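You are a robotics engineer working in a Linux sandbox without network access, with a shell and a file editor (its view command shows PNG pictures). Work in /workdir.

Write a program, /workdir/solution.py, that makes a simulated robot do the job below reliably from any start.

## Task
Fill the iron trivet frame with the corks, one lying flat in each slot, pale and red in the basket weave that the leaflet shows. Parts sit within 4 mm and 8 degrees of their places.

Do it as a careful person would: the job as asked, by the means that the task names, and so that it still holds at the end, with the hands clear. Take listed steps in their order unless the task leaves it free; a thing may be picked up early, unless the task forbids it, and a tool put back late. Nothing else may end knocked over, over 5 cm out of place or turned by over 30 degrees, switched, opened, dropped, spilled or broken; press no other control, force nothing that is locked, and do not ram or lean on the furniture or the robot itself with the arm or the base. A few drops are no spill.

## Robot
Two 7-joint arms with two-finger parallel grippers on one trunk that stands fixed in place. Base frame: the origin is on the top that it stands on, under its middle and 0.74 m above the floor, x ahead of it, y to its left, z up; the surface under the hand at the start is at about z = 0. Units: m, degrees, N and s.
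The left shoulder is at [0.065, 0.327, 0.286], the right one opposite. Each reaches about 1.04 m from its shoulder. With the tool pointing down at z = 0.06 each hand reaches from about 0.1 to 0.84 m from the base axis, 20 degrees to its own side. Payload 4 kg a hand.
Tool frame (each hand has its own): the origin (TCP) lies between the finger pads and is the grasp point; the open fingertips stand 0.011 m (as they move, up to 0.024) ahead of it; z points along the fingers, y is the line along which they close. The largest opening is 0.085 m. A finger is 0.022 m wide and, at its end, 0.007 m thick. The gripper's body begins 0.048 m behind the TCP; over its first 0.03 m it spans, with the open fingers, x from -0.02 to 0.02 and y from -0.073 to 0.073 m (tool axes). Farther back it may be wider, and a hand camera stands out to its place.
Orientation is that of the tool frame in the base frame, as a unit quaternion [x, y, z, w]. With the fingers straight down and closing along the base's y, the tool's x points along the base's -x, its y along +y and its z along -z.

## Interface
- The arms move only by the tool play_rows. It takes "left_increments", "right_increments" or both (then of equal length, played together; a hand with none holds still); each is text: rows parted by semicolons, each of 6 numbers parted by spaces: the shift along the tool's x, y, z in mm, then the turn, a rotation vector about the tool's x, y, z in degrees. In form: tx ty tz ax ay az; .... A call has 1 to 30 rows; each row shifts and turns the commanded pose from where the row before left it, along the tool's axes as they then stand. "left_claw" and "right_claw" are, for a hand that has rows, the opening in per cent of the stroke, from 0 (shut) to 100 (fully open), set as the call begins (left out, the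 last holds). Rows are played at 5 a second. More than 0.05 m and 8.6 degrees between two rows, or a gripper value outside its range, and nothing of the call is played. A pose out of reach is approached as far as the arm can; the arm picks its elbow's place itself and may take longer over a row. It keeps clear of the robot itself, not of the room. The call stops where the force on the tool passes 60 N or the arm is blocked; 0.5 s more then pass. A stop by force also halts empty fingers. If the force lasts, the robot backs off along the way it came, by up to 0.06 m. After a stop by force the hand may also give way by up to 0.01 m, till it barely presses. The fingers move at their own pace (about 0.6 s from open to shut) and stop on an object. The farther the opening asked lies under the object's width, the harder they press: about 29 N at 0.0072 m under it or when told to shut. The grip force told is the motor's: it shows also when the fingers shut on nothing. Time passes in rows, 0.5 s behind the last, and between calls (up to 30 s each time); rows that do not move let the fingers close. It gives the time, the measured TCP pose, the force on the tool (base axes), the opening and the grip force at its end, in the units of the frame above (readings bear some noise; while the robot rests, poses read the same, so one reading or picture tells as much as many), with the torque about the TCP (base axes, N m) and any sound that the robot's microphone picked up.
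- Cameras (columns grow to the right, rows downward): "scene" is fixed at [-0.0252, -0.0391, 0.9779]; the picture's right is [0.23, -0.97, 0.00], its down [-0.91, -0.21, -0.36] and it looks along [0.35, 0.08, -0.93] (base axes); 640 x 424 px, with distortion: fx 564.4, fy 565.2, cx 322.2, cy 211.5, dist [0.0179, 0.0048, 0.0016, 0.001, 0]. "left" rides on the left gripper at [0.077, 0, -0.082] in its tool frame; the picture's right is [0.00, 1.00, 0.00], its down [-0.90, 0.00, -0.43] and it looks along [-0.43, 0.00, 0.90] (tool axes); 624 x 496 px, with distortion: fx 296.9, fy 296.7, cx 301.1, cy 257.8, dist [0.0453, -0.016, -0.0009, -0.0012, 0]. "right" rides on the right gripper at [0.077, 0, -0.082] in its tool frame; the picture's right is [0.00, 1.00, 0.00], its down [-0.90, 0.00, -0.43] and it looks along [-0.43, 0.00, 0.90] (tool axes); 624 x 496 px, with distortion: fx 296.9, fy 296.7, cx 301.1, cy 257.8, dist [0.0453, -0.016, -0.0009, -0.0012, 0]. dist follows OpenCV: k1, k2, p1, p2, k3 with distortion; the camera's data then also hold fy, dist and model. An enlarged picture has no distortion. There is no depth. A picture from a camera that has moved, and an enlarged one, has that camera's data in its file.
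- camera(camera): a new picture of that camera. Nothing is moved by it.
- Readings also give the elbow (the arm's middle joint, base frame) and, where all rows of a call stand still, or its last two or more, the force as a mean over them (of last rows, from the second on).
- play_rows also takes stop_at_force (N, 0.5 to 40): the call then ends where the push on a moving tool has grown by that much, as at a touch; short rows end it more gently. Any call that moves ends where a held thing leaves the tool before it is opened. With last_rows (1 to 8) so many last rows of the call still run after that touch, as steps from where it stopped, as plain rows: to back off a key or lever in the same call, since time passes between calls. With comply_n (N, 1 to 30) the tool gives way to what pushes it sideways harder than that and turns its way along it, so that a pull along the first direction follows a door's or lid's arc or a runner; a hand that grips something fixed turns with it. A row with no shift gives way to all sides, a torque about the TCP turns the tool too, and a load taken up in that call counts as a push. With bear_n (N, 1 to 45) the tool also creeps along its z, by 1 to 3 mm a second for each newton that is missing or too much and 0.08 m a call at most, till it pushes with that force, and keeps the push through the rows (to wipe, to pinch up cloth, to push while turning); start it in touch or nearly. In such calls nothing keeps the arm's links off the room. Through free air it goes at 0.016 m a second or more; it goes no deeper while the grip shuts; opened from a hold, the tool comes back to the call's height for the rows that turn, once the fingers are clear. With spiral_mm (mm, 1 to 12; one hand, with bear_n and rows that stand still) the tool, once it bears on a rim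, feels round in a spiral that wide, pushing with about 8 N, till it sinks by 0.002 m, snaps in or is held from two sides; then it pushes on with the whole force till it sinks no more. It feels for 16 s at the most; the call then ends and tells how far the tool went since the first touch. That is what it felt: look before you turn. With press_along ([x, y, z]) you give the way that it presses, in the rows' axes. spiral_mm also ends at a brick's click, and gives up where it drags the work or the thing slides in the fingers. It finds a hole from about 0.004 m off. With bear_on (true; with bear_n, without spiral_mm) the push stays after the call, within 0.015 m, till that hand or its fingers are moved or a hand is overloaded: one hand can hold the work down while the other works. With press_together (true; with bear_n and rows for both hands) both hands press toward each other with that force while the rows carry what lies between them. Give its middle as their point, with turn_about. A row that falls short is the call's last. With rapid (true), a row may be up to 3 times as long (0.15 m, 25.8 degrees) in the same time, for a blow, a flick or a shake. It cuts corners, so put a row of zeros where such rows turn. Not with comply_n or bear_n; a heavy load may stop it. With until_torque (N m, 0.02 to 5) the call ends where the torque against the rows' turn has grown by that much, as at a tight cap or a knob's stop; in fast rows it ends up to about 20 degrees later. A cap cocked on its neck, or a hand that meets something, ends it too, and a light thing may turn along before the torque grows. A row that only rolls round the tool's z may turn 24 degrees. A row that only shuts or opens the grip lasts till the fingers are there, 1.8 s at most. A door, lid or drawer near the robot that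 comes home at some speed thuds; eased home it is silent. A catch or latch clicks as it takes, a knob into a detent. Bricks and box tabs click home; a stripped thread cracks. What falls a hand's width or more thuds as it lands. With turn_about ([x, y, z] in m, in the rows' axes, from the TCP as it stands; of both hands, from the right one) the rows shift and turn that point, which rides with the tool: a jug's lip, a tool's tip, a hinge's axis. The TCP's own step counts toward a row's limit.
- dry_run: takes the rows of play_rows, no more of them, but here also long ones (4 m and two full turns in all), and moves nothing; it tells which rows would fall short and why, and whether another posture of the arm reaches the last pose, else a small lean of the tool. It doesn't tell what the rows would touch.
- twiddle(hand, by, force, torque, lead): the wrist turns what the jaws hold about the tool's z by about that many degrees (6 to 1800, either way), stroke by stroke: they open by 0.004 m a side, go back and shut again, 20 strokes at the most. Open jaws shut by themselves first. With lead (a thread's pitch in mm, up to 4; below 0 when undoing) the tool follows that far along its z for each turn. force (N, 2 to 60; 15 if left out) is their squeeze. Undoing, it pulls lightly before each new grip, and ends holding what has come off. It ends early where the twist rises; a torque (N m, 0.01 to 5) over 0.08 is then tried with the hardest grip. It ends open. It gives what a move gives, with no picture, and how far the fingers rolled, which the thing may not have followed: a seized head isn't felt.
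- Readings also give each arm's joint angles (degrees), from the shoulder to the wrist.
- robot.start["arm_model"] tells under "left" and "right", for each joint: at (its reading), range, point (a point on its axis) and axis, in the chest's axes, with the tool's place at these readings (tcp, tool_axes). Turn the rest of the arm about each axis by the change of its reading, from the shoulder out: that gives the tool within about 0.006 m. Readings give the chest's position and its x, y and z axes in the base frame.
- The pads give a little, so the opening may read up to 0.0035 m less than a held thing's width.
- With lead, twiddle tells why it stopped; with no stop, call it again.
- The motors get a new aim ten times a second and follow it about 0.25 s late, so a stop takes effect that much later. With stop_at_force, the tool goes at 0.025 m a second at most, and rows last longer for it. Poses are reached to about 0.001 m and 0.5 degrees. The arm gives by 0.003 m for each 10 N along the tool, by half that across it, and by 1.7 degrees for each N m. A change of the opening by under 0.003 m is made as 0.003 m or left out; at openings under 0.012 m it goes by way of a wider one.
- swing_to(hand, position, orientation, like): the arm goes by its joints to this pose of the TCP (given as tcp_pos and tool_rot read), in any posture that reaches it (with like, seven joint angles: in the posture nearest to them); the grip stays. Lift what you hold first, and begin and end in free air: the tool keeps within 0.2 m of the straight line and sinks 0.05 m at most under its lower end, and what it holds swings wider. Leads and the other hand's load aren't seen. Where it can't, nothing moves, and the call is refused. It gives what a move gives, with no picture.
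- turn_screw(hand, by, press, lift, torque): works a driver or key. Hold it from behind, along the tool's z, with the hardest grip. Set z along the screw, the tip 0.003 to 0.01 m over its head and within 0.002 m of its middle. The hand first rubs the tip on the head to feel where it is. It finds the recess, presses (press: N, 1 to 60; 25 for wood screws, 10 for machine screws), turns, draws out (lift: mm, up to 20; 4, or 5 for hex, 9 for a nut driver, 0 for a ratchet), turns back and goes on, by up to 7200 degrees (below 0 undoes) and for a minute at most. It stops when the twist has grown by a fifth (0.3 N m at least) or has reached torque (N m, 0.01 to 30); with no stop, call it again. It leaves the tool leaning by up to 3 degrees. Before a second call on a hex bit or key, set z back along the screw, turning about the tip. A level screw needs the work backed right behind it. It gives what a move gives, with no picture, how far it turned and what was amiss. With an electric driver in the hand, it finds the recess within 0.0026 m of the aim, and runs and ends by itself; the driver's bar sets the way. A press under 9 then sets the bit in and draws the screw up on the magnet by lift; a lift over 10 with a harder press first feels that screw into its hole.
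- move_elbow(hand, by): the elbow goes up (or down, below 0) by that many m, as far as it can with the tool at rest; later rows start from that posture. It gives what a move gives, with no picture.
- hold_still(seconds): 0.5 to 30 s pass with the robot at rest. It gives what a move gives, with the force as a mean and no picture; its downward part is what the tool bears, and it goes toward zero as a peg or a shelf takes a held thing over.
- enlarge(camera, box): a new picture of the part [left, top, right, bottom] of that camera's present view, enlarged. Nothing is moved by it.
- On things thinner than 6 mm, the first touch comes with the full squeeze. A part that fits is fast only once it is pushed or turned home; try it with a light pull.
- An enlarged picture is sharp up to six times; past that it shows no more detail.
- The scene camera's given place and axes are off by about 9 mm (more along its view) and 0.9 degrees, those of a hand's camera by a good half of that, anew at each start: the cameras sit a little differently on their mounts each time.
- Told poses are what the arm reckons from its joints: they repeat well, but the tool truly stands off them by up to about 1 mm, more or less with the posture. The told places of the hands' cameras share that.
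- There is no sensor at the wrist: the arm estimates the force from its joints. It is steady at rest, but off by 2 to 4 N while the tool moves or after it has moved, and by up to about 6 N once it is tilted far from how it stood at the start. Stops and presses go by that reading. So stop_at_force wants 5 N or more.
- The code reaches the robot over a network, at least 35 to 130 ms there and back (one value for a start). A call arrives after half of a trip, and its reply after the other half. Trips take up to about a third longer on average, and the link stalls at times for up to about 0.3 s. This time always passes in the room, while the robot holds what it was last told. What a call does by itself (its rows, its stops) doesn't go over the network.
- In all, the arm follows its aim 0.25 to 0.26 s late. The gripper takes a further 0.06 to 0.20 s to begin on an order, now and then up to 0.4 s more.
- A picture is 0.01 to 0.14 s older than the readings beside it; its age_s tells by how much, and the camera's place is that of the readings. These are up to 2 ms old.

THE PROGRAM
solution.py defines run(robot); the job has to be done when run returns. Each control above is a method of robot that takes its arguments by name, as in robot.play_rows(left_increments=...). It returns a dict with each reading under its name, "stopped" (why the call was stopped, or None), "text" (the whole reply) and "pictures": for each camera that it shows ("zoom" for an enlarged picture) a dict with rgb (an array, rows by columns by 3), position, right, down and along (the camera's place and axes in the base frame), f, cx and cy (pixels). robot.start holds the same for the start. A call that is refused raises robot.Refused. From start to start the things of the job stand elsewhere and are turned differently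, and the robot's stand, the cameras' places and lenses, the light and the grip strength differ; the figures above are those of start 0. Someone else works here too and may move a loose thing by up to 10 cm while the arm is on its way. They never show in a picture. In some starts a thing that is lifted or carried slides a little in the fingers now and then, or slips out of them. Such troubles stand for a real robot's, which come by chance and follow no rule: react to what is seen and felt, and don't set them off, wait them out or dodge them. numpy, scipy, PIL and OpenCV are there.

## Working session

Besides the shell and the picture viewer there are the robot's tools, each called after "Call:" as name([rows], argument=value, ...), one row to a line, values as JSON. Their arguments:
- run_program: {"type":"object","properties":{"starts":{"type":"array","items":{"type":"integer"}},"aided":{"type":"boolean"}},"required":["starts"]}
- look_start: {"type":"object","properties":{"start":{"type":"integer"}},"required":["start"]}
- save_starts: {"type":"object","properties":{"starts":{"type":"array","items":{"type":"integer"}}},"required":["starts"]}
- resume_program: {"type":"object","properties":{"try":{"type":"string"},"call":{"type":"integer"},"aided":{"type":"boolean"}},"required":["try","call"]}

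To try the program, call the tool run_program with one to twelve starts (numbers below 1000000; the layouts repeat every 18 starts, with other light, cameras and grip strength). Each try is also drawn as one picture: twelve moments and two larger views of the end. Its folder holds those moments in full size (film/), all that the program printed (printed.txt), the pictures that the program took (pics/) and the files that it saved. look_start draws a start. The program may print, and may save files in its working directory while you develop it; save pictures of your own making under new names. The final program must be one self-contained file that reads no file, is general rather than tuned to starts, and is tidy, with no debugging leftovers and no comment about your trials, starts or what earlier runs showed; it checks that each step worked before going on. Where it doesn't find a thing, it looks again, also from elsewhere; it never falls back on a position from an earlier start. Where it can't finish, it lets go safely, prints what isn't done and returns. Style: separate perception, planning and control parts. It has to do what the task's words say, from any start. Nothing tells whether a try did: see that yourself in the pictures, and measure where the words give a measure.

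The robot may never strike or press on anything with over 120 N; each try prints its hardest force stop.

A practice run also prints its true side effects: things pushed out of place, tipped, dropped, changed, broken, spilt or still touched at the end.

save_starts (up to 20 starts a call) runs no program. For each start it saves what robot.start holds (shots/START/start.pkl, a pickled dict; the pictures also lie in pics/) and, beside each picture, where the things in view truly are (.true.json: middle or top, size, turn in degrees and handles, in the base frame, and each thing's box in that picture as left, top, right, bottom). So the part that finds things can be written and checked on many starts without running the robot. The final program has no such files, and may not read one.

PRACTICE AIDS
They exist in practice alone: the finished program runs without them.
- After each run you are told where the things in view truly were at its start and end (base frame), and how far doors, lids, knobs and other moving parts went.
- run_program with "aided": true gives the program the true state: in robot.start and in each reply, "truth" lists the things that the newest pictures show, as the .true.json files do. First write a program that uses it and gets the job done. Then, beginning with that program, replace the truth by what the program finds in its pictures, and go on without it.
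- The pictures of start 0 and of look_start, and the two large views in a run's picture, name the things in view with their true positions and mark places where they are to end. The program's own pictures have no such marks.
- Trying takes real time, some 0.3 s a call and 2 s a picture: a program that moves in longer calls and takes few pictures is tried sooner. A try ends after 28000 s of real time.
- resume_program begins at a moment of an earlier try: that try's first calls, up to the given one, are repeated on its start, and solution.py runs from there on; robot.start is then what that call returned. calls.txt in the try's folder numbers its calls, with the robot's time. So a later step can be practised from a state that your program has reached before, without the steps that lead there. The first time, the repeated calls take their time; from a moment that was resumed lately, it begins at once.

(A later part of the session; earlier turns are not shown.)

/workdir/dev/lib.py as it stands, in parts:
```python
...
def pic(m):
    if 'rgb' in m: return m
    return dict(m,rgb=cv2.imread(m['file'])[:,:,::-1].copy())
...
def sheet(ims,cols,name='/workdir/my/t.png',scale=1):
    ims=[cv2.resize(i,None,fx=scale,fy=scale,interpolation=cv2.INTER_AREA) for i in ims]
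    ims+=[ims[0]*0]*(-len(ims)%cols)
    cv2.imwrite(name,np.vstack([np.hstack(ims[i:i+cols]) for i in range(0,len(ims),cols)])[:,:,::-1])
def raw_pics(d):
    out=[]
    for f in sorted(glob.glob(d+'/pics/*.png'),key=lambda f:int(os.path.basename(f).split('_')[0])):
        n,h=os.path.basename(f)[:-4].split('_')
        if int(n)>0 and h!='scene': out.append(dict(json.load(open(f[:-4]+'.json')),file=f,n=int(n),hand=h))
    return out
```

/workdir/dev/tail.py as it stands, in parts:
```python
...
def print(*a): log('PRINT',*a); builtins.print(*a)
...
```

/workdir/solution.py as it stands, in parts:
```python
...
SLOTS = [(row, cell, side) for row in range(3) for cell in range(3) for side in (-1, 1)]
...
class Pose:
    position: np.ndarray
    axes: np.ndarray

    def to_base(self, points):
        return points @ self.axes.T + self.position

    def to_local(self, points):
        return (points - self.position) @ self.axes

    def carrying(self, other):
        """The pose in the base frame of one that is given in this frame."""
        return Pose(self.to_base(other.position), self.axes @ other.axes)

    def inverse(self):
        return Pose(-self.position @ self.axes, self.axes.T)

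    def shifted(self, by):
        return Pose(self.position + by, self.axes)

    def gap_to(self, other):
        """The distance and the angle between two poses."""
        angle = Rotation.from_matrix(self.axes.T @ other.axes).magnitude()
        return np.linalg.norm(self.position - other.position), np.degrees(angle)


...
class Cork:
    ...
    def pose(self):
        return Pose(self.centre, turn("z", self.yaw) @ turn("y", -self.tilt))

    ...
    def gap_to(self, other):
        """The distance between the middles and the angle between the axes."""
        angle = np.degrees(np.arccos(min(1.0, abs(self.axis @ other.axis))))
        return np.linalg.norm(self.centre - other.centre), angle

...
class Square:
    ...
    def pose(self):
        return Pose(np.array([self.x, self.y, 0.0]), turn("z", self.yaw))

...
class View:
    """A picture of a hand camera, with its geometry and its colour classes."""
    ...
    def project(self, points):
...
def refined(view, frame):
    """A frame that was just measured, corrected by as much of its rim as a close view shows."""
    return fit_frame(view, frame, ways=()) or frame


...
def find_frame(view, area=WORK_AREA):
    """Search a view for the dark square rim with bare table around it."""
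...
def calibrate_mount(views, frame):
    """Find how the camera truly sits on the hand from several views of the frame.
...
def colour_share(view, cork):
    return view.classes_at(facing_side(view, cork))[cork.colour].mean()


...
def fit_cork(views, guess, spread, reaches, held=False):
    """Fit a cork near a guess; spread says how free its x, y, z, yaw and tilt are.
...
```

```bash
cd /workdir/dev; sed -n '/^def fit_cork/,/^def cork_guesses/p;/^def is_seated/,/^def is_empty/p' ../solution.py; cat > t78.py <<'E'
from lib import *
from multiprocessing import Pool
cv2.setNumThreads(1)
runs=sorted(glob.glob('/workdir/runs/022*')+glob.glob('/workdir/runs/023*'))
def one(d):
    P=raw_pics(d); h=P[-1]['hand']
    F=[f for f in (find_frame(View(pic(p),0.085)) for p in P[1:4]) if f][0]
    Q=[p for p in P if p['hand']==h and p['position'][2]<0.36 and p['n']>10][:4]
    vs=[View(pic(p),0.085) for p in Q]; mount,F=calibrate_mount(vs,F); tone=np.mean([v.table_tone for v in vs],0)
    V=[View(pic(p),0.085,mount,tone) for p in P[-3:]]
    F=refined(V[-1],F); E=[]
    for s in SLOTS:
        seat=F.seat(s); c=fit_cork(V,seat,(0.003,0.003,0.003,5,5),(0.004,0.002,0.001))
        E.append((np.nan,np.nan,0) if c is None else (c.gap_to(seat)[0]*1e3,c.gap_to(seat)[1],np.median([colour_share(v,seat) for v in V])))
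    im=np.clip(V[-1].rgb*1.2,0,255).astype(np.uint8); u=V[-1].project(F.pose.position[None])[0].astype(int)
    im=np.pad(im,((160,160),(160,160),(0,0)))[u[1]+10:u[1]+310,u[0]+10:u[0]+310].copy()
    cv2.putText(im,d[-3:],(5,22),0,0.7,(255,255,0),2)
    return np.array(E),im
with Pool(2) as p: R=p.map(one,runs,1)
for d,(E,_) in zip(runs,R): print(d[-3:],'n',np.isfinite(E[:,0]).sum(),'max mm %.1f max deg %.1f min colour %.2f'%(np.nanmax(E[:,0]),np.nanmax(E[:,1]),E[:,2].min()))
sheet([r[1] for r in R],5,scale=1.2)
E
python3 t78.py; cmp ../solution.py ../runs/023_start417/solution.py && echo same
```

```text
def fit_cork(views, guess, spread, reaches, held=False):
    """Fit a cork near a guess; spread says how free its x, y, z, yaw and tilt are.

    Its support is 0 unless it has its colour and three of its four sides are seen:
    one may lie in deep shadow or behind a neighbour.
    """

    def cork_of(values):
        return Cork(guess.colour, values[:3], values[3], values[4])

    start = np.r_[guess.centre, guess.yaw, guess.tilt]
    outline = partial(cork_outline, half=CORK_HALF - held * PAD_GIVE)
    values, edges = fit_outline(
        views, outline, lambda v: cork_of(v).pose, start, spread, reaches, guess.colour, not held
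    )
    cork = cork_of(values)
    sides = edges[0].outline.sides
    fitting = np.array([e.fitting(cork.pose, 0.0006) for e in edges])
    shares = sorted(fitting[:, sides == side].mean(axis=1).max() for side in range(4))
    if shares[1] >= 0.4 and max(colour_share(view, cork) for view in views) > 0.6:
        visible = sum(e.visible.sum() for e in edges)
        cork.support = fitting.sum() / max(visible, len(sides))
    return cork


def cork_guesses(top):
def is_seated(views, frame, slot):
    """Whether the slot's cork is seen in it. Only touch is sure to tell if an end is raised."""
    seat = frame.seat(slot)
    for reach in (0.0013, 0.0025):
        cork = fit_cork(views, seat, (0.002, 0.002, 0.003, 3.0, 4.0), (reach, 0.0013, 0.0008))
        in_place = np.abs(seat.pose.to_local(cork.centre)).max() < 0.0026
        if cork.support > 0.55 and in_place and cork.gap_to(seat)[1] < 8:
            return True
    return False


def has_its_colour(views, frame, slot):
    """Whether a slot shows its cork's colour: enough where nothing was felt to stand proud."""
    return np.median([colour_share(view, frame.seat(slot)) for view in views]) > 0.7


def is_empty(view, frame, slot):
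326 n 18 max mm 8.2 max deg 7.4 min colour 0.96
400 n 18 max mm 1.9 max deg 4.0 min colour 1.00
401 n 18 max mm 1.9 max deg 4.9 min colour 1.00
402 n 18 max mm 1.9 max deg 3.5 min colour 0.96
403 n 18 max mm 2.2 max deg 3.0 min colour 0.98
404 n 18 max mm 1.2 max deg 4.1 min colour 0.96
405 n 18 max mm 2.3 max deg 5.4 min colour 0.96
406 n 18 max mm 1.7 max deg 4.4 min colour 0.98
407 n 18 max mm 1.3 max deg 5.4 min colour 0.98
408 n 18 max mm 1.8 max deg 4.0 min colour 0.98
409 n 18 max mm 2.8 max deg 7.7 min colour 0.98
410 n 18 max mm 1.4 max deg 5.3 min colour 0.98
411 n 18 max mm 1.7 max deg 4.1 min colour 0.96
412 n 18 max mm 1.7 max deg 3.5 min colour 1.00
413 n 18 max mm 1.7 max deg 5.1 min colour 0.98
414 n 18 max mm 2.0 max deg 6.2 min colour 0.98
415 n 18 max mm 1.8 max deg 4.7 min colour 0.96
416 n 18 max mm 1.5 max deg 3.0 min colour 0.96
417 n 18 max mm 1.7 max deg 6.5 min colour 1.00
same
```

View /workdir/my/t.png

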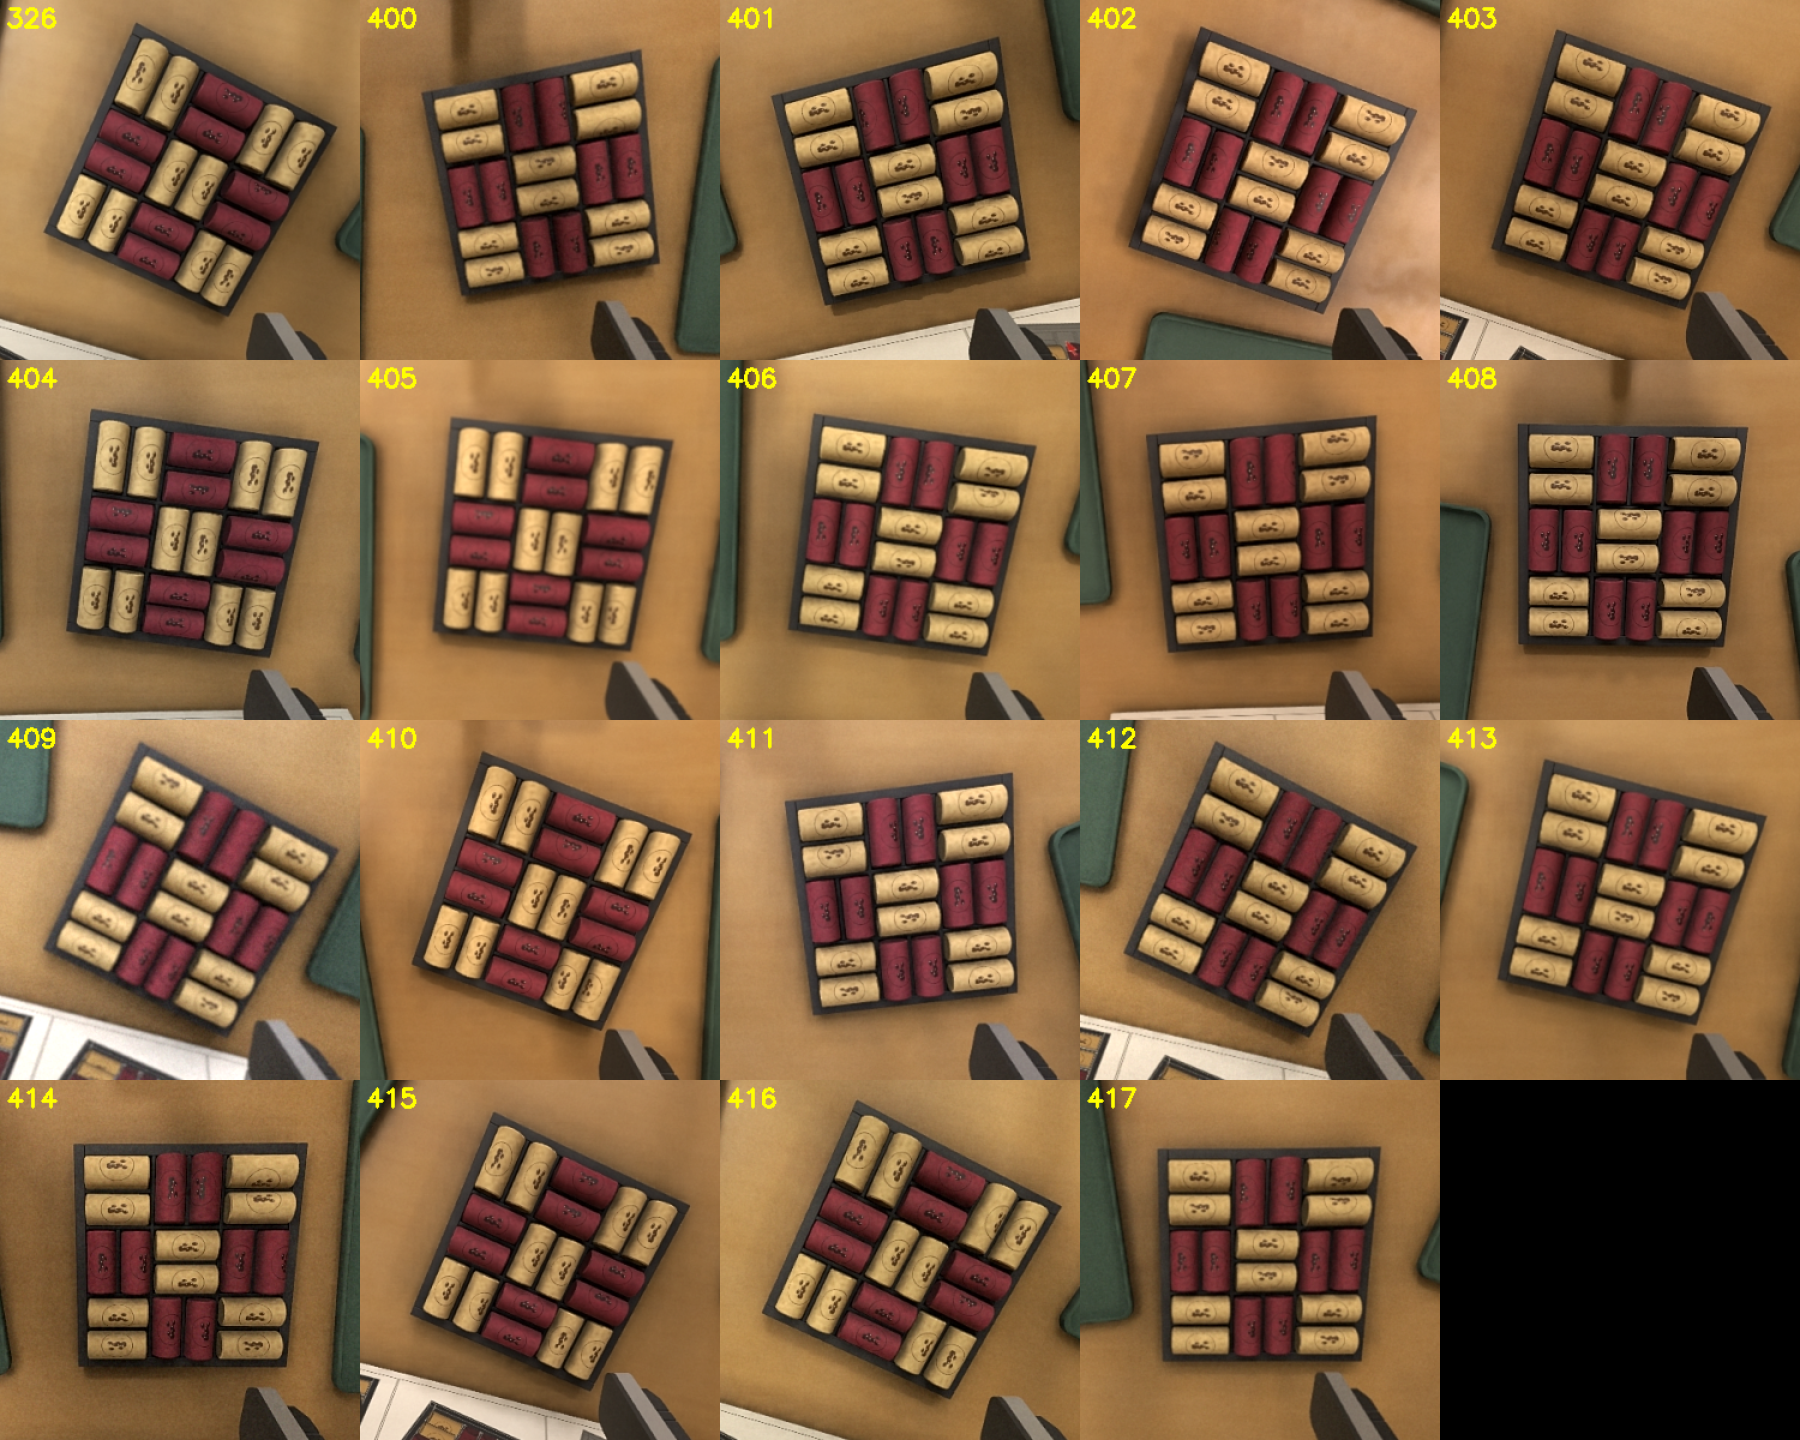

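```bash
cd /workdir/dev; cat > t79.py <<'E'
from lib import *
d='/workdir/runs/022_start326'
P=raw_pics(d); h=P[-1]['hand']
F=[f for f in (find_frame(View(pic(p),0.085)) for p in P[1:4]) if f][0]
Q=[p for p in P if p['hand']==h and p['position'][2]<0.36 and p['n']>10][:4]
vs=[View(pic(p),0.085) for p in Q]; mount,F=calibrate_mount(vs,F); tone=np.mean([v.table_tone for v in vs],0)
V=[View(pic(p),0.085,mount,tone) for p in P[-3:]]
F=refined(V[-1],F)
T=np.array([[348,78],[432,-42],[452,-6],[366,-44],[385,-8],[330,-25],[410,54],[349,11],[325,-49],[445,35],[384,59],[324,16],[389,17],[451,59],[426,-2]])
for s in SLOTS:
    seat=F.seat(s); c=fit_cork(V,seat,(0.003,0.003,0.003,5,5),(0.004,0.002,0.001)); t=np.linalg.norm(T-seat.centre[:2]*1e3,axis=1).min()
    print(s,seat.colour,'picture %.1f mm %.1f deg support %.2f'%(c.gap_to(seat)[0]*1e3,c.gap_to(seat)[1],c.support),'true %.1f mm'%t if t<12 else 'not listed')
E
python3 t79.py; cd ..; grep -n "open(\|truth\|import" solution.py
```

```text
(0, 0, -1) pale picture 1.2 mm 1.9 deg support 0.90 true 1.5 mm
(0, 0, 1) pale picture 1.1 mm 2.3 deg support 1.00 true 1.0 mm
(0, 1, -1) red picture 1.0 mm 0.3 deg support 0.98 true 0.4 mm
(0, 1, 1) red picture 1.2 mm 0.8 deg support 1.00 true 0.3 mm
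(0, 2, -1) pale picture 0.4 mm 4.1 deg support 0.88 true 0.3 mm
(0, 2, 1) pale picture 0.9 mm 0.2 deg support 0.95 not listed
(1, 0, -1) red picture 0.6 mm 2.0 deg support 0.94 true 0.1 mm
(1, 0, 1) red picture 1.5 mm 3.2 deg support 0.92 true 0.8 mm
(1, 1, -1) pale picture 1.3 mm 0.6 deg support 0.99 true 1.7 mm
(1, 1, 1) pale picture 0.8 mm 1.2 deg support 0.97 true 0.9 mm
(1, 2, -1) red picture 1.3 mm 3.6 deg support 0.81 true 1.2 mm
(1, 2, 1) red picture 8.2 mm 0.7 deg support 0.67 true 0.6 mm
(2, 0, -1) pale picture 0.7 mm 2.2 deg support 0.83 true 0.5 mm
(2, 0, 1) pale picture 0.4 mm 1.8 deg support 1.00 not listed
(2, 1, -1) red picture 0.9 mm 1.0 deg support 0.85 not listed
(2, 1, 1) red picture 0.3 mm 0.7 deg support 0.81 true 0.4 mm
(2, 2, -1) pale picture 1.0 mm 7.4 deg support 0.80 true 0.9 mm
(2, 2, 1) pale picture 1.1 mm 1.3 deg support 0.84 true 0.9 mm
11:from collections import Counter
12:from contextlib import suppress
13:from dataclasses import dataclass, field, replace
14:from functools import partial
15:from itertools import cycle, islice, product
17:import cv2
18:import numpy as np
19:from scipy.ndimage import gaussian_filter1d
20:from scipy.optimize import least_squares
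21:from scipy.spatial.transform import Rotation
```

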